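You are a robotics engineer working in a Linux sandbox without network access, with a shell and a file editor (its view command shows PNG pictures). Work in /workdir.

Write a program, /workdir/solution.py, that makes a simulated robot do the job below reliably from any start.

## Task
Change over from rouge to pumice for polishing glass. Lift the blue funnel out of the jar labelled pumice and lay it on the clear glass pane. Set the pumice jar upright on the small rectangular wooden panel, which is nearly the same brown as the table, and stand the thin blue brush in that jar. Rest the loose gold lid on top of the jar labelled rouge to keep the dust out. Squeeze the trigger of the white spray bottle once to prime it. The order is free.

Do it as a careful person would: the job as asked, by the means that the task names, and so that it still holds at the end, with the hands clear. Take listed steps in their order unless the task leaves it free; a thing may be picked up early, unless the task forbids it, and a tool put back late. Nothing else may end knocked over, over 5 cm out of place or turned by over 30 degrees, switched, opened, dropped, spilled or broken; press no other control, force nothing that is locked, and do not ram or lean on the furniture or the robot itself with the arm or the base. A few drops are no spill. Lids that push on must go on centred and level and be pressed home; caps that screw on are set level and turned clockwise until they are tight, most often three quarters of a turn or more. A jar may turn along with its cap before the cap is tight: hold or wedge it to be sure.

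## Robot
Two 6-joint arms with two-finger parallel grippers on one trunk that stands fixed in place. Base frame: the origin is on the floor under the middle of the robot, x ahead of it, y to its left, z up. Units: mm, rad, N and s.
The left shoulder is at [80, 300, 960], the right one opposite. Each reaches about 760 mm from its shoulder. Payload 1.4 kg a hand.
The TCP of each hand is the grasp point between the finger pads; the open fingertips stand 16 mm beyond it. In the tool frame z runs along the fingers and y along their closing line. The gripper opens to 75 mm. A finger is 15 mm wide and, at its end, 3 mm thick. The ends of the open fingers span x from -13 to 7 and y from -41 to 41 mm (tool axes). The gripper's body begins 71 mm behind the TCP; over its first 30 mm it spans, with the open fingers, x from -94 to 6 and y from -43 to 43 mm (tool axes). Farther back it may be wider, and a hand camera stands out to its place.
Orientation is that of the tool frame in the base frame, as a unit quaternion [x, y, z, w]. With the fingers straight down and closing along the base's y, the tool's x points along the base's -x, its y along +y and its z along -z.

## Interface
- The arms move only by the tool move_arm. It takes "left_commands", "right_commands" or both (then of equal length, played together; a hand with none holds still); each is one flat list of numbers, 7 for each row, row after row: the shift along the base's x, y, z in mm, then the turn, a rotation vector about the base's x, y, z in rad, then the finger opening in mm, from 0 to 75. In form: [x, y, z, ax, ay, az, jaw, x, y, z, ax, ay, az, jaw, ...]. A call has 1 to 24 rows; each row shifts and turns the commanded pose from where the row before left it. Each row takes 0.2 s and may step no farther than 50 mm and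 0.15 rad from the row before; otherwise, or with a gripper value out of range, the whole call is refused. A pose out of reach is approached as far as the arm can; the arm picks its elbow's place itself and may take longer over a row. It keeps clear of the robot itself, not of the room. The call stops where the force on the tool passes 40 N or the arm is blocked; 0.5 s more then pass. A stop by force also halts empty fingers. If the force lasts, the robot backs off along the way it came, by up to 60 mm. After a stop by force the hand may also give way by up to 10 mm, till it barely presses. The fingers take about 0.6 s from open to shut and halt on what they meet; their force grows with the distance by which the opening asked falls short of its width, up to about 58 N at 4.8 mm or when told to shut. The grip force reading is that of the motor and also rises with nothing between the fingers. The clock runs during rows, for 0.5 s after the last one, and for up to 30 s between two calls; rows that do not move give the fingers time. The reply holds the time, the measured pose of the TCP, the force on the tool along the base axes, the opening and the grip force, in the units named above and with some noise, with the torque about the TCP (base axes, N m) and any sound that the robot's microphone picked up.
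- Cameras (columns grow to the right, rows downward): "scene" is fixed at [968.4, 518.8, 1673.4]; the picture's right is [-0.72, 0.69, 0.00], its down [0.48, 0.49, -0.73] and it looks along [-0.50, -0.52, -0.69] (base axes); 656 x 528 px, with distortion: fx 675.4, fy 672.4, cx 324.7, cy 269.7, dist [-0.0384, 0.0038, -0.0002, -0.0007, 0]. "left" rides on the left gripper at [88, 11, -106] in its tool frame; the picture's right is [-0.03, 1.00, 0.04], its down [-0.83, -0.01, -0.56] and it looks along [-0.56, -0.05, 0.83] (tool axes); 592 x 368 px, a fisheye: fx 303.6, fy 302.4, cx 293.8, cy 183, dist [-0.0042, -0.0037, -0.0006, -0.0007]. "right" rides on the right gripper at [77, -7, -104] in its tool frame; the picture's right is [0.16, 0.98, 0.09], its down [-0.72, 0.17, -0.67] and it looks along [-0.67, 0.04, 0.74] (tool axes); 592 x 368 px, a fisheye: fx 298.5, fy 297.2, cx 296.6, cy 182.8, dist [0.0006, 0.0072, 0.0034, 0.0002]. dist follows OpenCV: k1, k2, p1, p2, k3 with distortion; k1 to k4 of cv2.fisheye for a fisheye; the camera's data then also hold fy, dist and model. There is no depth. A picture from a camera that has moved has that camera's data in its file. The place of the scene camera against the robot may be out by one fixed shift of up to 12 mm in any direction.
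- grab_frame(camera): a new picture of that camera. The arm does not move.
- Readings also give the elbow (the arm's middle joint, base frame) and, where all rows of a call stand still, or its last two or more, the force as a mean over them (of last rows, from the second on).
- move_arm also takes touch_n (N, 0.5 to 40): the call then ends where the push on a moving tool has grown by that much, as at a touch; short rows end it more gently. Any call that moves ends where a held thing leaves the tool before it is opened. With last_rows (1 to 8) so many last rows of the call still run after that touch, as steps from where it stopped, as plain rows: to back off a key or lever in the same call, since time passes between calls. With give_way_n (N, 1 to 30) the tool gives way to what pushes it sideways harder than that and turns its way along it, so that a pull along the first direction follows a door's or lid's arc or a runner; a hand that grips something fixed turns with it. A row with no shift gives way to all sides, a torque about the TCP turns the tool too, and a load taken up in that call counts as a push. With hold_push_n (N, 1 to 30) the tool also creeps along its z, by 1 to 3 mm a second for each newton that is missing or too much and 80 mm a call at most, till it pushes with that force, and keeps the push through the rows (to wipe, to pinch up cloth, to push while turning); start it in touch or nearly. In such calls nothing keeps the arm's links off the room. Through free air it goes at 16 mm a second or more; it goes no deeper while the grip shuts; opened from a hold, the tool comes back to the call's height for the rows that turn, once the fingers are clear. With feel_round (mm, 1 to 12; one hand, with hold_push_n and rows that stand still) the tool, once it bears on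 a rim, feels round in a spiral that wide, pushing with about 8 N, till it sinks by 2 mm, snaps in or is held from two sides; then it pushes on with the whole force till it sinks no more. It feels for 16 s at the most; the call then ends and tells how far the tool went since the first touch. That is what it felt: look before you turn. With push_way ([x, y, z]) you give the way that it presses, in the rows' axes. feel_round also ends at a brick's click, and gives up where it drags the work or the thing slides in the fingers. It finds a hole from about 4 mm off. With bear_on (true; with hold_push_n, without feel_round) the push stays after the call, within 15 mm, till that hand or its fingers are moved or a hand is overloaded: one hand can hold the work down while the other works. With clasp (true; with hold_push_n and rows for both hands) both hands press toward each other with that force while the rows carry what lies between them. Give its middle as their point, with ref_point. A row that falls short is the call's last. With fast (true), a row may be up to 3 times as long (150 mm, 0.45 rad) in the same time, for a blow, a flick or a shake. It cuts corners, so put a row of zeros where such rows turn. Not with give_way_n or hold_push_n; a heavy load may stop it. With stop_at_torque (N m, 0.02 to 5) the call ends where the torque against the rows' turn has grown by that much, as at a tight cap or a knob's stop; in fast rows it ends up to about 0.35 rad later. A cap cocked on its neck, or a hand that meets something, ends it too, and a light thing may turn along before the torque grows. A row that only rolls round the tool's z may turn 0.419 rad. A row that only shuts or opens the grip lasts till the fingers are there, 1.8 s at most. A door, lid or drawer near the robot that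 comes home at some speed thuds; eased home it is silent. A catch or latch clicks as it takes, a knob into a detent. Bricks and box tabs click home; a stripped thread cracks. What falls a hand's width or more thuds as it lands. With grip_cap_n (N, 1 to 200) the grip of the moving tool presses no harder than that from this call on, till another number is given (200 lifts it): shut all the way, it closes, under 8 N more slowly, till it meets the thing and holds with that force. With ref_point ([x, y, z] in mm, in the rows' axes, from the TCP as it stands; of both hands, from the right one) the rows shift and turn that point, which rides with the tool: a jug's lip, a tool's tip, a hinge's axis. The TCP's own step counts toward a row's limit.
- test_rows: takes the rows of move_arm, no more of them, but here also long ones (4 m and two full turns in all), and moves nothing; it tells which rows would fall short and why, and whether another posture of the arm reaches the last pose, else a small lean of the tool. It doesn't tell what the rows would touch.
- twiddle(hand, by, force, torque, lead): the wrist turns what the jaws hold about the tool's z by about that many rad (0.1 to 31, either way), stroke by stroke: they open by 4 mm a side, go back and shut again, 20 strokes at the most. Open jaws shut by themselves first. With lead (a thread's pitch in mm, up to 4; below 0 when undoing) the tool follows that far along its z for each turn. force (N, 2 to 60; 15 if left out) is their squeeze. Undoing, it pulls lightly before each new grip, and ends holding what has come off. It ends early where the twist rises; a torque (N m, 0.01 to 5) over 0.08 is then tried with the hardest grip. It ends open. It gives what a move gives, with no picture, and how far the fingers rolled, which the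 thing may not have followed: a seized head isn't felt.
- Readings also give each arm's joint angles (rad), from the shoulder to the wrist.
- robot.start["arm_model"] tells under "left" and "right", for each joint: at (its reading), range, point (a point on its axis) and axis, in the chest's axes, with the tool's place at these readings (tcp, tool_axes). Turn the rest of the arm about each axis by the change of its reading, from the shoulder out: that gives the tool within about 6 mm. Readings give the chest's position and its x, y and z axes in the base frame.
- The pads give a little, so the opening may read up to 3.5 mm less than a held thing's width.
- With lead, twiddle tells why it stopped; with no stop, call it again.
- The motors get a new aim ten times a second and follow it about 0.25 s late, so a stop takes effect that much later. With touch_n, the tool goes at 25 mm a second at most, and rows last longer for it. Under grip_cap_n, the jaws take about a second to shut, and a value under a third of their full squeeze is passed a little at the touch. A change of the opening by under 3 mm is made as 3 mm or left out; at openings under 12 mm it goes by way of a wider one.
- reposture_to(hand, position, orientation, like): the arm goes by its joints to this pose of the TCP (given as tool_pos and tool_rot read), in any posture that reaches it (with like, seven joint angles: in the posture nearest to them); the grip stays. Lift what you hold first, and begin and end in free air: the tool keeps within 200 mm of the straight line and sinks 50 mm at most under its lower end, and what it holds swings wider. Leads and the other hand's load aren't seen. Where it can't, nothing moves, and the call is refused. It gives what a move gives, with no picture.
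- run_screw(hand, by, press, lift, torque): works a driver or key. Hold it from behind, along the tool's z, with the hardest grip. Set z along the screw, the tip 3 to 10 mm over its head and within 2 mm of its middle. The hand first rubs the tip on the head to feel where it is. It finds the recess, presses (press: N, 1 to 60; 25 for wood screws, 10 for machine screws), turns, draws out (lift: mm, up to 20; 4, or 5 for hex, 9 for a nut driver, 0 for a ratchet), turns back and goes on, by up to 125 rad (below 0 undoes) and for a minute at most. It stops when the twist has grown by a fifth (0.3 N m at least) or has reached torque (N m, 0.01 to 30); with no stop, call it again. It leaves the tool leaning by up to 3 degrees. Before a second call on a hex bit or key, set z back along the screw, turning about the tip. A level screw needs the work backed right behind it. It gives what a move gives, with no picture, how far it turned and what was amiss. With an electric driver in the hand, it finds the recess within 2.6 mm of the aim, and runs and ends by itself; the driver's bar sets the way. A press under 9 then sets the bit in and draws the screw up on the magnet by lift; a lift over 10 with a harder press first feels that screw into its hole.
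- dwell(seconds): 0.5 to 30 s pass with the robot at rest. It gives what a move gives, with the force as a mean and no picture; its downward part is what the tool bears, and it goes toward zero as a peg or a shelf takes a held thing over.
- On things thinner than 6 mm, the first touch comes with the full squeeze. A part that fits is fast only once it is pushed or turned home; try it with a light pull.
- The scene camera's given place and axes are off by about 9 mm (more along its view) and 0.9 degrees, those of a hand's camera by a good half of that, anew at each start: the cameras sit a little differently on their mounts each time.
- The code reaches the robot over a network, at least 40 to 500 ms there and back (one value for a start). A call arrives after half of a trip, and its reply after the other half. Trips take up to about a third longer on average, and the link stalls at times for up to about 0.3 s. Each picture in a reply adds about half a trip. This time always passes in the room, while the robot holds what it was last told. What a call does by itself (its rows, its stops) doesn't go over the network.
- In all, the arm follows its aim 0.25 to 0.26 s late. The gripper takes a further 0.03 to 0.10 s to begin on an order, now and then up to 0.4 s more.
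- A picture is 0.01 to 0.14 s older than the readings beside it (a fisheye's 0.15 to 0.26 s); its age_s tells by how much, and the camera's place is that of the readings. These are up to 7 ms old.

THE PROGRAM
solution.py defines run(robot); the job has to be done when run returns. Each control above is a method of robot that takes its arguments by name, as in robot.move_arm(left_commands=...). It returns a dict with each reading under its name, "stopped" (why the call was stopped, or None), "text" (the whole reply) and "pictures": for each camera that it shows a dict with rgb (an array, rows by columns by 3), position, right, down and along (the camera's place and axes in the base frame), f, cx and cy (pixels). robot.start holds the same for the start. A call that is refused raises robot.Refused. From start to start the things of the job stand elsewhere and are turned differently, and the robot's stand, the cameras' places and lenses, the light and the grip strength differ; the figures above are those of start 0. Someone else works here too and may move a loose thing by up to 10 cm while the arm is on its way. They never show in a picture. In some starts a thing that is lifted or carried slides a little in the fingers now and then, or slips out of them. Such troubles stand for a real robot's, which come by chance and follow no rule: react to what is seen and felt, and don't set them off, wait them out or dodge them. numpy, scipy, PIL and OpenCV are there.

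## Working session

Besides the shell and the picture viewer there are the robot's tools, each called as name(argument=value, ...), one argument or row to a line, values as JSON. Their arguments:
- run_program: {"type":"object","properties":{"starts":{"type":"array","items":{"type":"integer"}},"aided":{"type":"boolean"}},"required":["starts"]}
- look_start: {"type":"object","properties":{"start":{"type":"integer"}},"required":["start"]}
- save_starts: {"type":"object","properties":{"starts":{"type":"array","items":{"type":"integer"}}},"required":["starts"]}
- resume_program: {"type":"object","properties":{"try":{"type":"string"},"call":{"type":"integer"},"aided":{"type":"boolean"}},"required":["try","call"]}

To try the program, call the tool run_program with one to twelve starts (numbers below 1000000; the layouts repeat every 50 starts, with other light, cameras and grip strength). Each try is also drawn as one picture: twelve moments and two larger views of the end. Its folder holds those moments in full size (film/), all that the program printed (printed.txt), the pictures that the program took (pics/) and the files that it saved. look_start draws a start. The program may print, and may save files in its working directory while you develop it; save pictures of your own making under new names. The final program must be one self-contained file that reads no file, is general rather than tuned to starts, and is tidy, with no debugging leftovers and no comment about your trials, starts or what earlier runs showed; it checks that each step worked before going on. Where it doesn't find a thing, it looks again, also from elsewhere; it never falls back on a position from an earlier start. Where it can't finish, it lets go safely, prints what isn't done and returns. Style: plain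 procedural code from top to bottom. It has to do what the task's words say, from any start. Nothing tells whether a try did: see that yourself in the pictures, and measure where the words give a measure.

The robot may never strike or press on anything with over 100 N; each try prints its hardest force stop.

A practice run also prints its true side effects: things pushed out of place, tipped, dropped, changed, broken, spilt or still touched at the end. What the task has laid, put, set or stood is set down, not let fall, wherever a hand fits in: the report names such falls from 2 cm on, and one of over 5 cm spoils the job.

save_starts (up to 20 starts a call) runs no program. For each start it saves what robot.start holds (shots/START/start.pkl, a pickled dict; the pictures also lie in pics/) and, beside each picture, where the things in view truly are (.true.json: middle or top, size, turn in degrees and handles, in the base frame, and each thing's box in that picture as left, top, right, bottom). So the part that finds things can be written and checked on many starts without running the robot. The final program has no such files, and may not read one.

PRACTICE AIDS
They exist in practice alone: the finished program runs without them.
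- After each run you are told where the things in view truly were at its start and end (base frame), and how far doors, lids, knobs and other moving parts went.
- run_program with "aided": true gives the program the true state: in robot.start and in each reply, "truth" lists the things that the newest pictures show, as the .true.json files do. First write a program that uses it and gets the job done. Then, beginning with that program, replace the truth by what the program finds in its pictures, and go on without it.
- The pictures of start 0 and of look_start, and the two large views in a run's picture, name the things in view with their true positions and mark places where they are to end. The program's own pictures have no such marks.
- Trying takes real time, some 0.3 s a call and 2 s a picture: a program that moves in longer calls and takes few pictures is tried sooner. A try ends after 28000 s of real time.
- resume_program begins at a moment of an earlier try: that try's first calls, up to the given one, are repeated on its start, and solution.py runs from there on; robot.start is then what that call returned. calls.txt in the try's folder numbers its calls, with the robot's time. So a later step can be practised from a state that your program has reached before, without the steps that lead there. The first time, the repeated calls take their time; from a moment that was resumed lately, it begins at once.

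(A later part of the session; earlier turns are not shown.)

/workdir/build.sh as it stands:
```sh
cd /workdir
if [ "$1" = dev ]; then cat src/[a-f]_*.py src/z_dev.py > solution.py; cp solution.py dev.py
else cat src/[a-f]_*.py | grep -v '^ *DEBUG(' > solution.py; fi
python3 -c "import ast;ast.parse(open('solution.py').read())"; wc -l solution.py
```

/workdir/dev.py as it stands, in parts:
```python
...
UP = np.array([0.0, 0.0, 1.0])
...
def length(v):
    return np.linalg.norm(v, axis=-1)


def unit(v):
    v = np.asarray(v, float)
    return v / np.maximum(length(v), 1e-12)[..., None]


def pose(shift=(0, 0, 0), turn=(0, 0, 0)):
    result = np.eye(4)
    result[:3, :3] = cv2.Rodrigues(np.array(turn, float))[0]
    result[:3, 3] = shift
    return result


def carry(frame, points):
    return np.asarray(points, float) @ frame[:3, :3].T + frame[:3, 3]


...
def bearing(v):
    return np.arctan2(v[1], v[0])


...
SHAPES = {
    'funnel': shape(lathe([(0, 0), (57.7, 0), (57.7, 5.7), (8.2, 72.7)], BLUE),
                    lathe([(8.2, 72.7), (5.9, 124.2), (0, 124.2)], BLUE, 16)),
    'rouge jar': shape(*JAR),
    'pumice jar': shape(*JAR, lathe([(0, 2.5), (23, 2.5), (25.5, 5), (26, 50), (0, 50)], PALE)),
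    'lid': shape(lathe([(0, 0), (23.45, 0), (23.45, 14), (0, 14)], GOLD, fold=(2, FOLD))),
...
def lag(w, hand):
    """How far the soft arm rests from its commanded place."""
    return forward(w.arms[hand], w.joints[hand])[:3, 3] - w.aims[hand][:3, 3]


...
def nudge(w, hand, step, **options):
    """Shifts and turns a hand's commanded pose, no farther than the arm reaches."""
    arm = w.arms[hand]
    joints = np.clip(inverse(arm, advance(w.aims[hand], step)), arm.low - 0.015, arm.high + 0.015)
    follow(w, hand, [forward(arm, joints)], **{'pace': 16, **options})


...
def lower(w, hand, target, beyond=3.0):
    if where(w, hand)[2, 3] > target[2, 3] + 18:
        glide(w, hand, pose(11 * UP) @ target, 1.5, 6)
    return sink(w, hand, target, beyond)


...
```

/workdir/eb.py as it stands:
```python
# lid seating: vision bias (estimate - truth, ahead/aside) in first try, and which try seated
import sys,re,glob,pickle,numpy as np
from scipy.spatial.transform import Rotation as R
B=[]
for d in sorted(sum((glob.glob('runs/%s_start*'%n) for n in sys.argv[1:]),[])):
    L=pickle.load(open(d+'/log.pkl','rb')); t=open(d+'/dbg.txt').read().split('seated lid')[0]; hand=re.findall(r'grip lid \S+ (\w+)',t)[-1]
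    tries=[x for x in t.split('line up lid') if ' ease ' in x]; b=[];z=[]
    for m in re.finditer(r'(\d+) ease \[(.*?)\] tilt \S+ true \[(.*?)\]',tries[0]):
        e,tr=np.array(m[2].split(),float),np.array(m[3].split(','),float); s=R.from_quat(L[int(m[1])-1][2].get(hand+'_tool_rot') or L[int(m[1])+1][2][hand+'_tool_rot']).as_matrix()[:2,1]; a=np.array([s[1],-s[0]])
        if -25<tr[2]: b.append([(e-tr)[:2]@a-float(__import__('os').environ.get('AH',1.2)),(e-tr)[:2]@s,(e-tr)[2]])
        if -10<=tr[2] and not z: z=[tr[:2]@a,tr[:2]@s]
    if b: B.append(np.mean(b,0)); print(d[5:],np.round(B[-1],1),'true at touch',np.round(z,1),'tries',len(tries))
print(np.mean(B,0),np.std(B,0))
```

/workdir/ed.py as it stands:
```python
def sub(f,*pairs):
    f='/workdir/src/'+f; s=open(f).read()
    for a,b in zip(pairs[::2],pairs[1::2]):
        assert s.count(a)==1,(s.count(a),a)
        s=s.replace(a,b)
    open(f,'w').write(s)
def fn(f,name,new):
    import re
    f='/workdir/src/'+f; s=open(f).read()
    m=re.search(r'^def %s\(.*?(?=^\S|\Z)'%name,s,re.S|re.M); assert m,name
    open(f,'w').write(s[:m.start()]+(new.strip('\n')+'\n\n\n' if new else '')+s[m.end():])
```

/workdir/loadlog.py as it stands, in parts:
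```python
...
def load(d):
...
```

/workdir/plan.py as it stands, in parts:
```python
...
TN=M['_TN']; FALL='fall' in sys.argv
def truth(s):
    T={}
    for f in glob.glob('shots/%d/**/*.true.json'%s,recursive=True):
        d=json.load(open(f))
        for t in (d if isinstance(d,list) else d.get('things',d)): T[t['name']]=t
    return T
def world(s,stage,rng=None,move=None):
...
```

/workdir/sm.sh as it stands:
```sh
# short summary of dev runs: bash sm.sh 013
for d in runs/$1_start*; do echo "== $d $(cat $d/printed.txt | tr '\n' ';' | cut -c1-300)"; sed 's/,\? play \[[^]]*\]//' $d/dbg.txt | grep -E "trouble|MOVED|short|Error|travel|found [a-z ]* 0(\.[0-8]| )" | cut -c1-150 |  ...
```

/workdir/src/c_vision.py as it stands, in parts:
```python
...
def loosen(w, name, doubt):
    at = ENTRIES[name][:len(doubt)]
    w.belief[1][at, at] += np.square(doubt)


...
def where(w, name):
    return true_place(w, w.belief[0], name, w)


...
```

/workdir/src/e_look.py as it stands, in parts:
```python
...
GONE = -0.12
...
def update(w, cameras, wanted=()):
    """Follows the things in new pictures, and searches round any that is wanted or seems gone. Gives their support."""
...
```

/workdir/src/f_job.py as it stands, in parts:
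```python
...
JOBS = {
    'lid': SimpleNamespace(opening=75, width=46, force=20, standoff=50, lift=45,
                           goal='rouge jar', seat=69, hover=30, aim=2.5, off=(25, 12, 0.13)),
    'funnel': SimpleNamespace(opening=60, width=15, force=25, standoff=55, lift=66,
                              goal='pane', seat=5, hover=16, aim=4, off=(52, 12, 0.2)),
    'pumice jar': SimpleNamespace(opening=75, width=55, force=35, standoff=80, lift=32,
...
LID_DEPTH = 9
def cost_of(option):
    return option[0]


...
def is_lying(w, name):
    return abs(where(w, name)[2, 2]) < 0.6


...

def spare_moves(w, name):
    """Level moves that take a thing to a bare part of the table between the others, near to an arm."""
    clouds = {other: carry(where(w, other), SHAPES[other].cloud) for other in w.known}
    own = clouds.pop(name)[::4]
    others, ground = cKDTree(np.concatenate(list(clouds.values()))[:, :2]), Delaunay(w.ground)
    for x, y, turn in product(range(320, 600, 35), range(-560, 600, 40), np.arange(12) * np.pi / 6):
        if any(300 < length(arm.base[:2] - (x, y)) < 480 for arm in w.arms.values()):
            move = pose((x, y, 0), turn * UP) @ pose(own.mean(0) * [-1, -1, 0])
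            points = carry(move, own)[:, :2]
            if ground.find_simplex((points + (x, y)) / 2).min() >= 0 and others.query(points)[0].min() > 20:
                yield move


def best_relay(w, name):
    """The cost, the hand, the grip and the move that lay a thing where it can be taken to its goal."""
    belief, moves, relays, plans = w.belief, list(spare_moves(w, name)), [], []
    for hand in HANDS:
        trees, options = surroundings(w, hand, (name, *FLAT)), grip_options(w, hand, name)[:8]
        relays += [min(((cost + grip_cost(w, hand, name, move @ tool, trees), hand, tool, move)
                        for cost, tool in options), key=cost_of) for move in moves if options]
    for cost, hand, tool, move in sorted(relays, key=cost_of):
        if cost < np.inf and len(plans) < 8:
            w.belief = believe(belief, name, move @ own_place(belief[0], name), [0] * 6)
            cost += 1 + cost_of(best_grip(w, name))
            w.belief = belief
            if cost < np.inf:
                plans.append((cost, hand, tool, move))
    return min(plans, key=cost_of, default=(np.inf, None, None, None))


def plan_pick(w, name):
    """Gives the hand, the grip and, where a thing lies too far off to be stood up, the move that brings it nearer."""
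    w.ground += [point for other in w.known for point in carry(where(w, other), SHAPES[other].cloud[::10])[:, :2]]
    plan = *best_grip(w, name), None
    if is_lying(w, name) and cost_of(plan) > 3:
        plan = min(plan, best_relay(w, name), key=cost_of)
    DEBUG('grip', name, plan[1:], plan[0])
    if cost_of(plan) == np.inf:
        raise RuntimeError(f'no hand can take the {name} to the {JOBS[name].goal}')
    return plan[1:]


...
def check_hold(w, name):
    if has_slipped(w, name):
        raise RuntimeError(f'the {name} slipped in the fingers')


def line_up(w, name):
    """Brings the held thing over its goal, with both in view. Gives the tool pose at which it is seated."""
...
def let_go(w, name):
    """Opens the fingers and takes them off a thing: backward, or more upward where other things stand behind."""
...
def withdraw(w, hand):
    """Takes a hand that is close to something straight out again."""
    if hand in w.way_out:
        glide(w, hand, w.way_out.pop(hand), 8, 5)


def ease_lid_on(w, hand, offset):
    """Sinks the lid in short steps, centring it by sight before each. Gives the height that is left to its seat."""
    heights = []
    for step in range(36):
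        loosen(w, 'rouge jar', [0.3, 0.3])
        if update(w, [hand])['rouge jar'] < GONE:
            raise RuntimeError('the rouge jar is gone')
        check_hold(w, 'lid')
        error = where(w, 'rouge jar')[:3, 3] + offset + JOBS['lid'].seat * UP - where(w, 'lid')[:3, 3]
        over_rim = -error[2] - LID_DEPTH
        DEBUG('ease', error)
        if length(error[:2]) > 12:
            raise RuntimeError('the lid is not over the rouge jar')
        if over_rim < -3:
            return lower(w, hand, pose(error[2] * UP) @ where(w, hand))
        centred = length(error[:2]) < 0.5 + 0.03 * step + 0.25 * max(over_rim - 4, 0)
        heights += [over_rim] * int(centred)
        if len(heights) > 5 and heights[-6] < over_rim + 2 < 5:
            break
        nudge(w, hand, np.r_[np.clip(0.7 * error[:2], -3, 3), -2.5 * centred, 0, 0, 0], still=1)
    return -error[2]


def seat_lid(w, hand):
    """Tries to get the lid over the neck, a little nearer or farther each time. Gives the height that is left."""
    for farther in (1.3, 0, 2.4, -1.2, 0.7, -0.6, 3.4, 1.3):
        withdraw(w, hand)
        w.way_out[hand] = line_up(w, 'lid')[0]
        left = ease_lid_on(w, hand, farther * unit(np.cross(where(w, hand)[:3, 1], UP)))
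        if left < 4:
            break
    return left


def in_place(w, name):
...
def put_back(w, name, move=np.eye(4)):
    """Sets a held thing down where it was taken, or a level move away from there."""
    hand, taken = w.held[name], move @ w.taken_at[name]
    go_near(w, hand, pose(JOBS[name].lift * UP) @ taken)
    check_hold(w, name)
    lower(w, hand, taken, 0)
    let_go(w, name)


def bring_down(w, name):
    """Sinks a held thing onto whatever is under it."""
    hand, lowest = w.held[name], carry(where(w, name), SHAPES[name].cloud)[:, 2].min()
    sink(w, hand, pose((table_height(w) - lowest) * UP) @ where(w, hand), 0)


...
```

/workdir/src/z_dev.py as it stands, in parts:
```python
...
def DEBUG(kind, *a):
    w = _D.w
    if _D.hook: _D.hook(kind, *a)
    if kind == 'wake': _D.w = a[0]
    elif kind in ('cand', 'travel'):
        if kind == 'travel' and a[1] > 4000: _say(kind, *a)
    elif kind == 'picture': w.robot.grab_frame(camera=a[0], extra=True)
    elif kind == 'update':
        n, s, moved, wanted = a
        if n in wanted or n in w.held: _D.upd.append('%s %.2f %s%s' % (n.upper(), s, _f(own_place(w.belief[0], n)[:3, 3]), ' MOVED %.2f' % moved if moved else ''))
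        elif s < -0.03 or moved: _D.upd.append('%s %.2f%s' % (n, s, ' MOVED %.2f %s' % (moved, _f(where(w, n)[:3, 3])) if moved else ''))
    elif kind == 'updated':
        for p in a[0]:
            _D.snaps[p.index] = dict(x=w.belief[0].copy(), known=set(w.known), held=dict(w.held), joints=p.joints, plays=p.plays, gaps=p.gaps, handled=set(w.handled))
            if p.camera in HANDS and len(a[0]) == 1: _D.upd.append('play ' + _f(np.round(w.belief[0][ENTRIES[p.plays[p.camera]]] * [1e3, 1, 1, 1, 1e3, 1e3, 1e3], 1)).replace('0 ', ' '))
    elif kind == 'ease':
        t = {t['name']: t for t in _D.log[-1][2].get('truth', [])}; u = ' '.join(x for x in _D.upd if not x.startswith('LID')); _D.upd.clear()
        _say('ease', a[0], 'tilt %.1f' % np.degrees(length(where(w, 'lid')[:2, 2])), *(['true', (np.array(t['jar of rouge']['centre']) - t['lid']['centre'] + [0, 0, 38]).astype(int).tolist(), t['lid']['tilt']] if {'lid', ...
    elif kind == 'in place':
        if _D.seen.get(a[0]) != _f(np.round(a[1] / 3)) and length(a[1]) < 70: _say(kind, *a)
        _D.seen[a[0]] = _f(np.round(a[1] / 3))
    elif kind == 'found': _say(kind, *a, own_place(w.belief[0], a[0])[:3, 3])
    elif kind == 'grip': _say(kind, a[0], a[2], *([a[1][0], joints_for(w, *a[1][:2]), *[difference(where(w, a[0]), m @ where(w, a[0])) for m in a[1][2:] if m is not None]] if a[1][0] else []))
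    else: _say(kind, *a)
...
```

```bash
cd /workdir && AH=1.3 python3 eb.py 019 020; for s in 23 26; do echo == $s; grep -E "mount|grip lid" runs/020_start$s/dbg.txt; sed 's/,\? play \[[^]]*\]//' runs/020_start$s/dbg.txt | awk '/line up lid/{if(!u)print "--"; u=1;n=0} / ease /{u=0; if($0~/, -(9|8|7|6|5|4|3)\]/){n++; if(n==1||n==3||n==6)print}}' | cut -c1-70; done; cat plan.py
```

```text
019_start20 [-1.6 -0.2 -0.6] true at touch [1.3 0.5] tries 1
019_start21 [-1.3 -0.1  0.5] true at touch [0. 0.] tries 1
019_start22 [-0.8  0.5 -1. ] true at touch [ 0.2 -1.4] tries 1
019_start23 [ 0.   0.8 -1.6] true at touch [-0.5 -0.9] tries 1
019_start24 [-1.1  0.2 -0.1] true at touch [0. 0.] tries 1
019_start25 [-1.7 -0.4 -0.6] true at touch [0.  1.4] tries 1
020_start105 [-1.  -0.4 -1.1] true at touch [0. 0.] tries 1
020_start106 [ 1.4  0.1 -0.9] true at touch [-3.2 -0. ] tries 2
020_start107 [-1.8  0.2 -0.8] true at touch [1.4 0. ] tries 1
020_start23 [ 0.9  1.  -1.8] true at touch [-1.  -1.7] tries 6
020_start26 [ 1.2  0.2 -2.1] true at touch [-2.2  0.3] tries 4
020_start27 [-2.  -0.1 -1.2] true at touch [1.3 1.5] tries 1
020_start28 [-1.3 -0.5 -0.3] true at touch [0. 0.] tries 1
020_start29 [-2.4 -0.2  0. ] true at touch [1.3 0.5] tries 1
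[-0.8308259   0.08878483 -0.83431317] [1.17809565 0.4251298  0.71342309]
== 23
 10 mount left 0.99 [-0.01 -0.90 -7.2]
 10 mount right 0.94 [-2.8 -6.2 7.8]
 17 grip lid 0.38 right [0.37 0.07 2.0 0.37 -0.02 0.01]
--
 61 ease [-0.03 -0.70 -10.9] tilt 0.9 true [-1, -2, -9] 1
 65 ease [-1.8 -1.6 -10.2] tilt 1.3 true [-3, -3, -8] 0
 71 ease [-1.2 -1.2 -10.5] tilt 2.0 true [-2, -3, -9] 1
--
120 ease [0.06 -0.11 -11.2] tilt 0.6 true [-1, -2, -9] 1
124 ease [-1.7 -1.2 -11.4] tilt 1.1 true [-3, -4, -9] 1
130 ease [-2.1 -1.4 -11.7] tilt 1.9 true [-3, -4, -9] 2
--
169 ease [0.09 -0.11 -10.8] tilt 0.3 true [-2, -3, -8] 1
173 ease [-1.4 -1.1 -10.9] tilt 0.6 true [-4, -4, -8] 0
179 ease [-0.65 -0.64 -10.8] tilt 1.2 true [-3, -4, -8] 0
--
216 ease [-0.04 0.32 -11.4] tilt 0.6 true [-1, -2, -8] 1
220 ease [-1.9 -0.79 -11.4] tilt 0.3 true [-3, -4, -8] 0
226 ease [-1.5 -0.75 -11.5] tilt 0.9 true [-3, -4, -9] 1
--
258 ease [-1.0 -0.90 -11.0] tilt 0.8 true [-2, -2, -9] 1
262 ease [-1.1 -0.98 -10.8] tilt 0.9 true [-2, -2, -8] 1
268 ease [-0.43 -0.36 -10.9] tilt 1.1 true [-1, -2, -8] 0
--
322 ease [-0.60 0.07 -11.8] tilt 1.1 true [0, -1, -9] 2
326 ease [-1.7 -0.53 -10.7] tilt 0.9 true [-1, -2, -8] 1
332 ease [-1.6 -0.58 -10.8] tilt 1.1 true [-1, -2, -8] 1
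== 26
 10 mount left 0.80 [1.9 -2.8 -8.7]
 10 mount right 0.86 [-0.66 0.44 -4.5]
 17 grip lid 0.13 right [0.34 0.40 1.5 0.76 -0.01 0.01]
--
 60 ease [-0.86 0.08 -10.3] tilt 1.1 true [-3, -2, -8] 2
 64 ease [-1.2 0.04 -10.1] tilt 0.9 true [-3, -2, -8] 2
 70 ease [-1.3 -0.16 -10.4] tilt 1.0 true [-4, -2, -8] 1
--
123 ease [0.58 0.68 -11.9] tilt 1.1 true [-3, -1, -9] 1
127 ease [-0.69 0.04 -11.4] tilt 0.5 true [-4, -2, -8] 1
133 ease [-2.7 -1.0 -11.1] tilt 0.9 true [-5, -3, -8] 1
--
188 ease [1.1 1.7 -10.2] tilt 0.2 true [-2, 0, -8] 1
192 ease [1.6 1.8 -10.2] tilt 0.1 true [-2, -1, -8] 1
204 ease [-0.47 -1.5 -10.2] tilt 0.5 true [-3, -4, -8] 1
--
250 ease [-0.63 -0.95 -11.4] tilt 0.8 true [-1, -2, -9] 2
254 ease [-1.1 -1.2 -9.8] tilt 1.1 true [-2, -2, -8] 2
260 ease [-1.6 -1.5 -9.8] tilt 0.8 true [-2, -2, -8] 2
# offline planning test with true places: python3 plan.py names starts reps move
import sys,pickle,json,glob,time,numpy as np
from types import SimpleNamespace as NS
M={}; exec(open('dev.py').read(),M); M['DEBUG']=lambda *a:last.__setitem__(a[0],a[1:]); last={}
globals().update({k:M[k] for k in ('pose','UP','believe','where','LYING','ENTRIES','ARM_DOUBT','HANDS','mirrored','PARKED','JOBS','length','carry','SHAPES')})
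TN=M['_TN']; FALL='fall' in sys.argv
def truth(s):
    T={}
    for f in glob.glob('shots/%d/**/*.true.json'%s,recursive=True):
        d=json.load(open(f))
        for t in (d if isinstance(d,list) else d.get('things',d)): T[t['name']]=t
    return T
def world(s,stage,rng=None,move=None):
    st=pickle.load(open('shots/%d/start.pkl'%s,'rb')); w=M['wake'](NS(start=st)); T=truth(s)
    w.belief[0][0]=T['lid']['centre'][2]-7
    xy={n:np.array(T[TN[n]]['centre'][:2],float) for n in TN}; xy['funnel']=xy['pumice jar'].copy()
    yaw={n:np.radians(T[TN[n]].get('yaw',0) or 0) for n in TN}
    tr=T.get('spray bottle trigger'); 
    if tr: 
        c=np.array(tr.get('centre') or tr.get('handle') or [0,0,0])[:2]-xy['bottle']
        if c@[np.cos(yaw['bottle']),np.sin(yaw['bottle'])]<0: yaw['bottle']+=np.pi
    else: yaw['bottle']+=np.pi
    order=list(M['STEPS']); done=order[:order.index(stage)]
    def places(xy):
        P={n:pose([*xy[n],0],yaw[n]*UP)@M['FIRST_RESTS'].get(n,pose()) for n in TN}
        if 'lid' in done: P['lid']=pose([*xy['rouge jar'],69])
        if 'funnel' in done: P['funnel']=pose([*xy['pane'],5])
        if 'pumice jar' in done: P['pumice jar']=pose([*xy['panel'],9])
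        return P
    P=places(xy)
    if rng is not None:
        if rng.random()<.5: yaw['brush']+=np.pi
        P=places(xy)
        for h in HANDS: w.belief[0][ENTRIES[h+' arm']]+=ARM_DOUBT*np.clip(rng.normal(size=15),-1.8,1.8)
        for _ in range(100 if move else 0):
            a=rng.uniform(0,6.3); x2=dict(xy); x2[move]=xy[move]+rng.uniform(55,100)*np.array([np.cos(a),np.sin(a)]); Q=places(x2)
            me=carry(Q[move],SHAPES[move].cloud)[:,:2]
            if me[:,0].min()>360 and all(M['cKDTree'](carry(Q[n],SHAPES[n].cloud)[:,:2]).query(me)[0].min()>12 for n in Q if n!=move and length(Q[n][:2,3]-Q[move][:2,3])>1): P=Q; break
    for n in TN: w.ground+=list(carry(pose([*xy[n],0],yaw[n]*UP)@M['FIRST_RESTS'].get(n,pose()),SHAPES[n].cloud[::10])[:,:2])
    if FALL:
        for _ in range(200):
            f=rng.random(); c=xy[stage]*(1-f)+xy[JOBS[stage].goal]*f+rng.normal(size=2)*45
            if stage=='funnel' and length(c-xy['pumice jar'])<60: continue
            P[stage]=pose([*c,0],rng.uniform(0,6.3)*UP)@M['LOOSE_RESTS'][stage][-1]; me=carry(P[stage],SHAPES[stage].cloud)[:,:2]
            if all(M['cKDTree'](carry(P[n],SHAPES[n].cloud)[:,:2]).query(me)[0].min()>4 for n in P if n!=stage): break
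    for n in P: w.belief=believe(w.belief,n,P[n],[1]*6); w.known.add(n)
    for h in HANDS: w.joints[h]=mirrored(h,PARKED)
    return w
if __name__=='__main__':
    np.set_printoptions(precision=2,suppress=True,linewidth=200)
    reps=int(sys.argv[3]); mv=sys.argv[4] if len(sys.argv)>4 else None
    for name in sys.argv[1].split(','):
        t0=time.time(); out=[]; n=bad=0
        for s in eval(sys.argv[2]):
            row=[]
            for r in range(reps):
                w=world(s,name,np.random.default_rng(s*100+r),{'own':name,'goal':JOBS[name].goal if name in JOBS else None,None:None,'fall':None}[mv]); n+=1
                try: p=(M['trigger_grip'](w) if name=='bottle' else M['plan_pick'](w,name)); row.append('%s%.1f'%(p[0][0],last['grip'][2])+('S' if len(p)>2 and p[2] is not None else ''))
                except RuntimeError: row.append('X(%d,%d)'%tuple(where(w,name if mv!='goal' else JOBS[name].goal)[:2,3])); bad+=1
            out.append('%d: '%s+' '.join(row)); FALL and print(out.pop(),end=' | ',flush=True)
        print(name,mv,'bad %d/%d'%(bad,n),'%.1fs each\n  '%((time.time()-t0)/n),' | '.join(out),flush=True)
```

```bash
cd /workdir && cat > eb2.py <<'E'
import sys,re,glob,pickle,numpy as np
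from scipy.spatial.transform import Rotation as R
M={}; exec(open('dev.py').read(),M); E=M['ENTRIES']; np.set_printoptions(precision=1,suppress=True,linewidth=200)
B=[]
for d in sorted(glob.glob('runs/01[34789]_start*')+glob.glob('runs/020_start*')):
    L=pickle.load(open(d+'/log.pkl','rb')); S=pickle.load(open(d+'/snaps.pkl','rb')); t=open(d+'/dbg.txt').read().split('seated lid')[0]; hand=re.findall(r'grip lid \S+ (\w+)',t)[-1]
    tries=[x for x in t.split('line up lid') if ' ease ' in x]; b=[]
    for m in re.finditer(r'(\d+) ease \[(.*?)\] tilt \S+ true \[(.*?)\]',tries[0]):
        i=int(m[1]); e,tr=np.array(m[2].split(),float),np.array(m[3].split(','),float); s=R.from_quat(L[i-1][2].get(hand+'_tool_rot') or L[i+1][2][hand+'_tool_rot']).as_matrix()[:2,1]; a=np.array([s[1],-s[0]]); x=S[i]['x']
        if -25<tr[2]<-9: b.append([(e-tr)[:2]@a-1.25,(e-tr)[2],x[E['rouge jar'][6]]*1e3,x[E['lid'][6]]*1e3,*x[E['lid'][[0,2]]],np.degrees(np.pi-S[i]['joints'][hand][1:4].sum())])
    B.append((*np.mean(b,0),float(d.split('start')[1])))
B=np.array(sorted(B)); print('ahead z jarsize lidsize lidx lidz pitch start'); print(B[np.r_[0:5,15:18,-9:0]]); print(np.corrcoef(B.T)[0]*10)
r=B[:,0]-.135*(B[:,2]-B[:,3]); print(B[:,0].std(),r.mean(),r.std())
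E
python3 eb2.py
```

```text
ahead z jarsize lidsize lidx lidz pitch start
[[ -2.9  -0.8   2.2  -1.1   5.9  16.2  39.2   3. ]
 [ -2.7  -0.6   1.3  -1.1   3.6  17.1  34.    8. ]
 [ -2.6  -1.5   9.1  -0.2   3.   17.2  25.4  10. ]
 [ -2.5  -0.5  -0.1   1.6   6.4  16.2  42.9 102. ]
 [ -2.4   0.1   3.7  -0.5   6.   16.1  32.8  29. ]
 [ -1.9  -0.4   0.5   0.1   6.2  15.8  39.2 103. ]
 [ -1.8  -0.2   7.1  -1.1   3.1  19.   18.6  11. ]
 [ -1.8  -0.5   3.4  -0.4   4.8  16.9  34.1  25. ]
 [ -0.5  -1.    2.6   1.8   7.7  14.6  37.7   6. ]
 [ -0.4  -1.    6.5  -2.8   5.   18.8  32.2  22. ]
 [ -0.2  -1.6   4.9  -1.2   3.5  17.2  41.1  23. ]
 [ -0.1  -1.8   6.2  -0.2   6.7  16.6  41.7  23. ]
 [  0.1  -1.4   3.1   0.2   6.4  17.9  30.5 100. ]
 [  0.3  -1.8   1.9  -2.    5.6  16.   29.4  26. ]
 [  0.5  -1.7  13.1  -0.1   7.5  14.6  31.7  15. ]
 [  0.7  -1.7  14.1  -0.3   6.3  15.5  31.   15. ]
 [  1.1  -0.7  -0.9   1.2   7.5  14.   38.1 106. ]]
[10.  -4.6  1.7  1.   3.2 -3.   0.9  0.7]
1.00536231595009 -2.066031753750552 1.0765632548813242
```

```bash
cd /workdir && cat > lj.py <<'E'
import sys,pickle,numpy as np
L=pickle.load(open(sys.argv[1]+'/log.pkl','rb'))
for i in range(int(sys.argv[2]),int(sys.argv[3])):
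    n,k,r=L[i]
    if n=='grab_frame' and L[i-1][0]=='move_arm':
        t={t['name']:t for t in r['truth']}; m=L[i-1][2]; c=np.array(L[i-1][1]['right_commands']).reshape(-1,7)[:,:3].sum(0)
        print(i,np.round(c,1),m['right_tool_pos'],*[(*map(int,t[x]['centre']),t[x]['tilt']) for x in ('lid','jar of rouge')])
E
python3 lj.py runs/020_start23 164 183; python3 lj.py runs/020_start23 318 352; python3 lj.py runs/020_start26 246 282
```

```text
165 [ 0.4  0.  -2.5] [438.6, -69.4, 985.6] (445, -70, 970, 1) (443, -73, 921, 0)
167 [ 0.3 -0.  -2.5] [439.3, -68.9, 985.7] (446, -69, 971, 1) (443, -73, 921, 0)
169 [-0.4 -0.4 -2.5] [438.6, -69.0, 982.6] (445, -70, 967, 1) (443, -73, 921, 0)
171 [ 0.1 -0.1 -2.5] [440.4, -68.7, 982.4] (447, -69, 967, 0) (443, -73, 921, 0)
173 [-1.  -0.7  0. ] [440.4, -68.6, 982.5] (447, -69, 967, 0) (443, -73, 921, 0)
175 [-1.  -0.8  0. ] [440.4, -68.9, 982.5] (447, -69, 967, 0) (443, -73, 921, 0)
177 [-1.2 -0.8  0. ] [439.3, -69.6, 982.6] (446, -69, 967, 0) (443, -73, 921, 0)
179 [-0.7 -0.4  0. ] [438.8, -69.4, 982.6] (446, -69, 967, 0) (443, -73, 921, 0)
181 [-0.5 -0.4  0. ] [438.3, -70.3, 982.5] (445, -70, 967, 0) (443, -73, 921, 0)
318 [-0.3  0.1 -2.5] [438.2, -70.6, 987.5] (445, -70, 973, 2) (444, -72, 921, 0)
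320 [-0.1  0.2 -2.5] [438.1, -70.3, 986.7] (445, -70, 972, 1) (444, -72, 921, 0)
322 [-0.5  0.1 -2.5] [437.2, -70.6, 982.9] (444, -71, 968, 2) (444, -72, 921, 0)
324 [-0.4  0.  -2.5] [437.9, -70.2, 982.0] (445, -70, 967, 1) (444, -72, 921, 0)
326 [-1.1 -0.3  0. ] [437.9, -70.2, 982.0] (445, -70, 967, 1) (444, -72, 921, 0)
328 [-1.2 -0.4  0. ] [438.4, -69.3, 982.0] (446, -69, 967, 1) (444, -72, 921, 0)
330 [-1.6 -0.8  0. ] [438.1, -69.4, 982.1] (446, -70, 967, 1) (444, -72, 921, 0)
332 [-1.6 -0.7  0. ] [437.4, -69.7, 982.1] (445, -70, 967, 1) (444, -72, 921, 0)
334 [-1.1 -0.4  0. ] [436.1, -70.6, 982.3] (444, -71, 967, 0) (444, -72, 921, 0)
336 [-0.4  0.1 -2.5] [436.6, -70.0, 982.0] (444, -70, 967, 0) (444, -72, 921, 0)
338 [-0.7 -0.2  0. ] [436.6, -70.0, 982.0] (444, -70, 967, 0) (444, -72, 921, 0)
340 [-0.7 -0.2  0. ] [435.4, -70.6, 981.9] (443, -71, 967, 0) (444, -72, 921, 0)
342 [ 0.   0.4 -2.5] [435.6, -70.8, 980.4] (443, -72, 965, 0) (444, -72, 921, 0)
344 [0.8 0.7 0. ] [435.1, -70.5, 979.7] (443, -71, 965, 0) (444, -72, 921, 0)
346 [1.1 0.8 0. ] [435.2, -70.5, 979.3] (443, -71, 965, 0) (444, -72, 921, 0)
348 [1.  0.9 0. ] [435.1, -70.7, 976.4] (443, -71, 962, 1) (444, -72, 921, 0)
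246 [ 0.6  0.1 -2.5] [474.8, -16.3, 984.9] (479, -12, 978, 2) (478, -13, 928, 0)
248 [-0.6 -0.7  0. ] [474.9, -16.4, 984.9] (479, -12, 978, 2) (478, -13, 928, 0)
250 [-0.2 -0.5 -2.5] [475.3, -16.3, 982.3] (479, -11, 975, 2) (478, -13, 928, 0)
252 [-0.4 -0.7  0. ] [475.2, -16.4, 982.1] (479, -11, 975, 2) (478, -13, 928, 0)
254 [-0.2 -0.5 -2.5] [476.3, -16.5, 980.6] (480, -11, 974, 2) (478, -13, 928, 0)
256 [-0.8 -0.8  0. ] [476.1, -16.3, 980.5] (480, -11, 974, 2) (478, -13, 928, 0)
258 [-0.4 -0.7  0. ] [476.3, -16.5, 980.5] (480, -11, 974, 2) (478, -13, 928, 0)
260 [-0.6 -0.6  0. ] [476.3, -16.5, 980.5] (480, -11, 974, 2) (478, -13, 928, 0)
262 [-1.1 -1.  -0. ] [476.5, -17.0, 980.5] (480, -11, 974, 1) (478, -13, 928, 0)
264 [-1.1 -1.1  0. ] [475.9, -17.4, 980.6] (479, -11, 974, 1) (478, -13, 928, 0)
266 [-0.7 -0.8  0. ] [473.9, -19.1, 978.1] (477, -13, 971, 2) (478, -13, 928, 0)
268 [1.2 0.7 0. ] [474.0, -19.1, 978.0] (477, -13, 971, 2) (478, -13, 928, 0)
270 [1.4 0.8 0. ] [474.1, -19.2, 978.0] (477, -13, 971, 2) (478, -13, 928, 0)
272 [ 1.3  0.8 -0. ] [474.2, -19.3, 979.5] (477, -13, 973, 2) (478, -13, 928, 0)
274 [1.4 0.7 0. ] [474.7, -19.1, 980.2] (477, -13, 973, 2) (478, -13, 928, 0)
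276 [0.9 0.4 0. ] [475.6, -18.3, 979.3] (478, -12, 973, 2) (478, -13, 928, 0)
278 [ 0.3 -0.  -2.5] [475.6, -18.4, 979.3] (478, -12, 973, 2) (478, -13, 928, 0)
280 [ 0.2 -0.1 -2.5] [475.7, -18.7, 978.7] (478, -12, 972, 2) (478, -13, 928, 0)
```

```bash
cd /workdir && python3 - <<'E'
from ed import *
fn('f_job.py','ease_lid_on','''
def ease_lid_on(w, hand):
    """Sinks the lid in short steps, centring it by sight before each. Gives the height that is left to its seat.

    Where the lid lands on the rim, it is slid to and fro under a light push till it drops over the neck.
    """
    sweep, free_lag = 0, lag(w, hand)[2]
    for step in range(70):
        loosen(w, 'rouge jar', [0.3, 0.3])
        if update(w, [hand])['rouge jar'] < GONE:
            raise RuntimeError('the rouge jar is gone')
        check_hold(w, 'lid')
        offset = (0.9 - 3.2 * np.sin(sweep)) * unit(np.cross(where(w, hand)[:3, 1], UP))
        error = where(w, 'rouge jar')[:3, 3] + offset + JOBS['lid'].seat * UP - where(w, 'lid')[:3, 3]
        over_rim = -error[2] - LID_DEPTH
        DEBUG('ease', error, sweep)
        if length(error[:2]) > 12:
            raise RuntimeError('the lid is not over the rouge jar')
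        if over_rim < -3:
            return lower(w, hand, pose(error[2] * UP) @ where(w, hand))
        if sweep > 2 * np.pi:
            break
        if over_rim > 3.5:
            free_lag = lag(w, hand)[2]
            sinking = length(error[:2]) < 0.5 + 0.03 * step + 0.25 * max(over_rim - 4, 0)
        else:
            sinking = lag(w, hand)[2] < free_lag + 7
            sweep += 0 if sinking else 0.2
        nudge(w, hand, np.r_[np.clip(0.7 * error[:2], -3, 3), -2.5 * sinking, 0, 0, 0], still=1)
    return -error[2]
''')
fn('f_job.py','seat_lid','''
def seat_lid(w, hand):
    """Tries a few times to get the lid over the neck. Gives the height that is left to its seat."""
    for _ in range(4):
        withdraw(w, hand)
        w.way_out[hand] = line_up(w, 'lid')[0]
        left = ease_lid_on(w, hand)
        if left < 4:
            break
    return left
''')
sub('z_dev.py',"t['lid']['tilt']] if {'lid', 'jar of rouge'} <= set(t) else []), u)","t['lid']['tilt']] if {'lid', 'jar of rouge'} <= set(t) else []), 'sw %.1f' % a[1], u)")
s=open('plan.py').read()
s=s.replace("st=pickle.load(open('shots/%d/start.pkl'%s,'rb')); w=M['wake'](NS(start=st)); T=truth(s)","st=pickle.load(open('shots/%d/start.pkl'%s,'rb')) if s<20 else pickle.load(open(glob.glob('runs/*_start%d/log.pkl'%s)[0],'rb'))[0][2]; w=M['wake'](NS(start=st)); T=truth(s) or {t['name']:t for t in st['truth']}")
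s=s.replace("xy={n:np.array(T[TN[n]]['centre'][:2],float) for n in TN}; xy['funnel']=xy['pumice jar'].copy()","xy={n:np.array(T[TN[n]]['centre'][:2],float) for n in TN}; xy['funnel']=xy['pumice jar'].copy(); J=xy['funnel'].copy()")
s=s.replace("    order=list(M['STEPS'])","""    if 'stand' in sys.argv:
        a=np.radians(rng.uniform(-98,-82))-yaw['pumice jar']; c=np.array([rng.uniform(505,620),np.clip(rng.normal(70,110),-170,290)])
        for n in TN: xy[n]=pose(turn=a*UP)[:2,:2]@(xy[n]-J)+c; yaw[n]+=a
    order=list(M['STEPS'])""").replace("'fall':None}","'fall':None,'stand':None}")
open('plan.py','w').write(s)
E
bash build.sh dev; python3 - <<'E'
import sys; sys.path.insert(0,'/workdir')
from plan import *
R=[]
for s in range(30):
    w=world(s,'lid'); R.append([s]+[int(v) for n in ('pumice jar','pane','panel','brush','lid','rouge jar','bottle') for v in where(w,n)[:2,3]])
R=np.array(R); print('jar x',sorted(R[:,1].tolist())); print('jar y',sorted(R[:,2].tolist()))
rel=R[:,3:]-np.tile(R[:,1:3],6); print('rel pane panel brush lid rouge bottle'); print(rel.min(0)); print(rel.max(0))
E
```

```text
1526 solution.py
jar x [505, 537, 542, 543, 545, 545, 547, 548, 552, 552, 556, 558, 561, 563, 566, 571, 572, 573, 577, 578, 584, 585, 586, 592, 596, 599, 602, 605, 606, 619]
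jar y [-130, -8, 6, 12, 18, 39, 40, 44, 51, 57, 57, 59, 60, 64, 66, 67, 68, 71, 85, 87, 95, 98, 109, 113, 117, 120, 134, 145, 161, 261]
rel pane panel brush lid rouge bottle
[ 136  -51  -24  134 -151   12 -165 -305 -171 -188  -68 -341]
[ 230  134  120  315  -15  275  -79 -259  -13  -39   72 -215]
```

```bash
cd /workdir && python3 - <<'E'
from ed import *
fn('f_job.py','spare_moves','''
def spare_moves(w, hand, name):
    """Level moves by which a hand may take a thing to a bare part of the table between the others."""
    clouds = {other: carry(where(w, other), SHAPES[other].cloud) for other in w.known}
    own, base, lying = clouds.pop(name)[::4], w.arms[hand].base, is_lying(w, name)
    others, ground = cKDTree(np.concatenate(list(clouds.values()))[:, :2]), Delaunay(w.ground)
    for x, y in product(range(320, 600, 35), range(-560, 600, 40)):
        if any(300 < length(arm.base[:2] - (x, y)) < (480 if lying else 620) for arm in w.arms.values()):
            swing = bearing((x, y, 0) - base) - bearing(own.mean(0) - base)
            for turn in np.arange(12) * np.pi / 6 if lying else [swing]:
                move = pose((x, y, 0), turn * UP) @ pose(own.mean(0) * [-1, -1, 0])
                points = carry(move, own)[:, :2]
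                if ground.find_simplex((points + (x, y)) / 2).min() >= 0 and others.query(points)[0].min() > 20:
                    yield move
''')
sub('f_job.py','''    belief, moves, relays, plans = w.belief, list(spare_moves(w, name)), [], []''','''    belief, relays, plans = w.belief, [], []''',
'''key=cost_of) for move in moves if options]''','''key=cost_of) for move in spare_moves(w, hand, name) if options]''',
'''where a thing lies too far off to be stood up, the move that brings it nearer."""''','''where no one grip takes a thing to its goal, the move that has to come first."""''',
'''    if is_lying(w, name) and cost_of(plan) > 3:''','''    if cost_of(plan) > (3 if is_lying(w, name) else 6):''')
s=open('plan.py').read().replace("np.clip(rng.normal(70,110),-170,290)","70+rng.choice([-200,200])+rng.uniform(-65,65)"); open('plan.py','w').write(s)
E
bash build.sh dev; export OMP_NUM_THREADS=1; python3 plan.py "pumice jar,brush" "[28]" 2; (timeout 560 python3 plan.py "pumice jar,lid,bottle" "range(30)" 1 stand > v/o1.txt 2>&1 & timeout 500 python3 plan.py "funnel,brush" "range(30)" 1 stand > v/o2.txt 2>&1; wait; cat v/o1.txt v/o2.txt)
```

```text
1528 solution.py
pumice jar None bad 0/2 13.7s each
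   28: r3.0S r3.0S
brush None bad 0/2 0.4s each
   28: l1.4 l1.4
pumice jar stand bad 0/30 0.8s each
   0: r0.2 | 1: r0.1 | 2: r1.4 | 3: l0.1 | 4: r6.6 | 5: r2.4 | 6: l0.1 | 7: r0.4 | 8: l0.2 | 9: r0.2 | 10: l0.1 | 11: r0.2 | 12: l0.1 | 13: r0.6 | 14: l1.9 | 15: l0.1 | 16: l0.3 | 17: r1.3S | 18: l0.1 | 19: l1.1 | 20: l1.2 | 21: l0.2 | 22: l0.1 | 23: l1.3 | 24: l0.1 | 25: l0.3 | 26: l0.2 | 27: l0.2 | 28: l2.6 | 29: l0.1
lid stand bad 0/30 0.2s each
   0: r0.0 | 1: r0.1 | 2: r0.1 | 3: l0.4 | 4: r0.0 | 5: r0.0 | 6: l0.0 | 7: r0.0 | 8: r0.0 | 9: r1.3 | 10: l0.1 | 11: r0.0 | 12: r0.2 | 13: r0.0 | 14: r0.2 | 15: l0.5 | 16: l0.1 | 17: r0.0 | 18: l0.1 | 19: r0.1 | 20: r0.6 | 21: l0.1 | 22: l0.0 | 23: r0.8 | 24: l0.0 | 25: r0.0 | 26: l0.2 | 27: r0.2 | 28: l0.2 | 29: l0.1
bottle stand bad 0/30 0.0s each
   0: r0.0 | 1: r0.0 | 2: r0.0 | 3: r0.0 | 4: r0.4 | 5: r0.0 | 6: l0.2 | 7: r0.0 | 8: r0.4 | 9: r0.5 | 10: r0.0 | 11: r0.1 | 12: l0.0 | 13: r0.0 | 14: r0.0 | 15: r0.1 | 16: r0.0 | 17: r0.1 | 18: l0.0 | 19: r0.0 | 20: r0.0 | 21: l0.0 | 22: l0.0 | 23: r0.0 | 24: l0.0 | 25: r0.0 | 26: r0.0 | 27: r1.6 | 28: r0.0 | 29: l0.4
funnel stand bad 0/30 1.1s each
   0: r0.3 | 1: r0.1 | 2: r0.7 | 3: l0.4 | 4: r0.3 | 5: r1.4 | 6: l0.1 | 7: r0.2 | 8: r0.1 | 9: r0.0 | 10: l0.2 | 11: r0.0 | 12: l0.1 | 13: l0.2 | 14: r10.7 | 15: l0.1 | 16: l1.9 | 17: r1.1 | 18: l0.1 | 19: r0.3 | 20: r1.0 | 21: l1.2 | 22: l0.2 | 23: r0.7 | 24: l0.2 | 25: r0.4 | 26: l0.2 | 27: r0.8 | 28: l0.1 | 29: l0.1
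brush stand bad 0/30 0.8s each
   0: l0.0 | 1: r0.2 | 2: l0.2 | 3: l1.4 | 4: r2.0 | 5: l0.9 | 6: l0.2 | 7: l0.7 | 8: l0.0 | 9: r0.9 | 10: l0.7 | 11: r1.0 | 12: l0.0 | 13: r0.0 | 14: l0.8 | 15: l0.3 | 16: l0.8 | 17: l2.7 | 18: l0.4 | 19: r1.0 | 20: l1.4 | 21: l0.0 | 22: l1.6S | 23: l2.8S | 24: l0.7 | 25: l0.0 | 26: l1.2 | 27: l0.7 | 28: l1.3 | 29: l1.0
```

```bash
cd /workdir && python3 - <<'E'
from ed import *
sub('f_job.py','''    lower(w, hand, taken, 0)
    let_go(w, name)
''','''    lower(w, hand, taken, 0)
    bring_down(w, name)
    let_go(w, name)
''')
E
bash build.sh dev
```

```text
1529 solution.py
```

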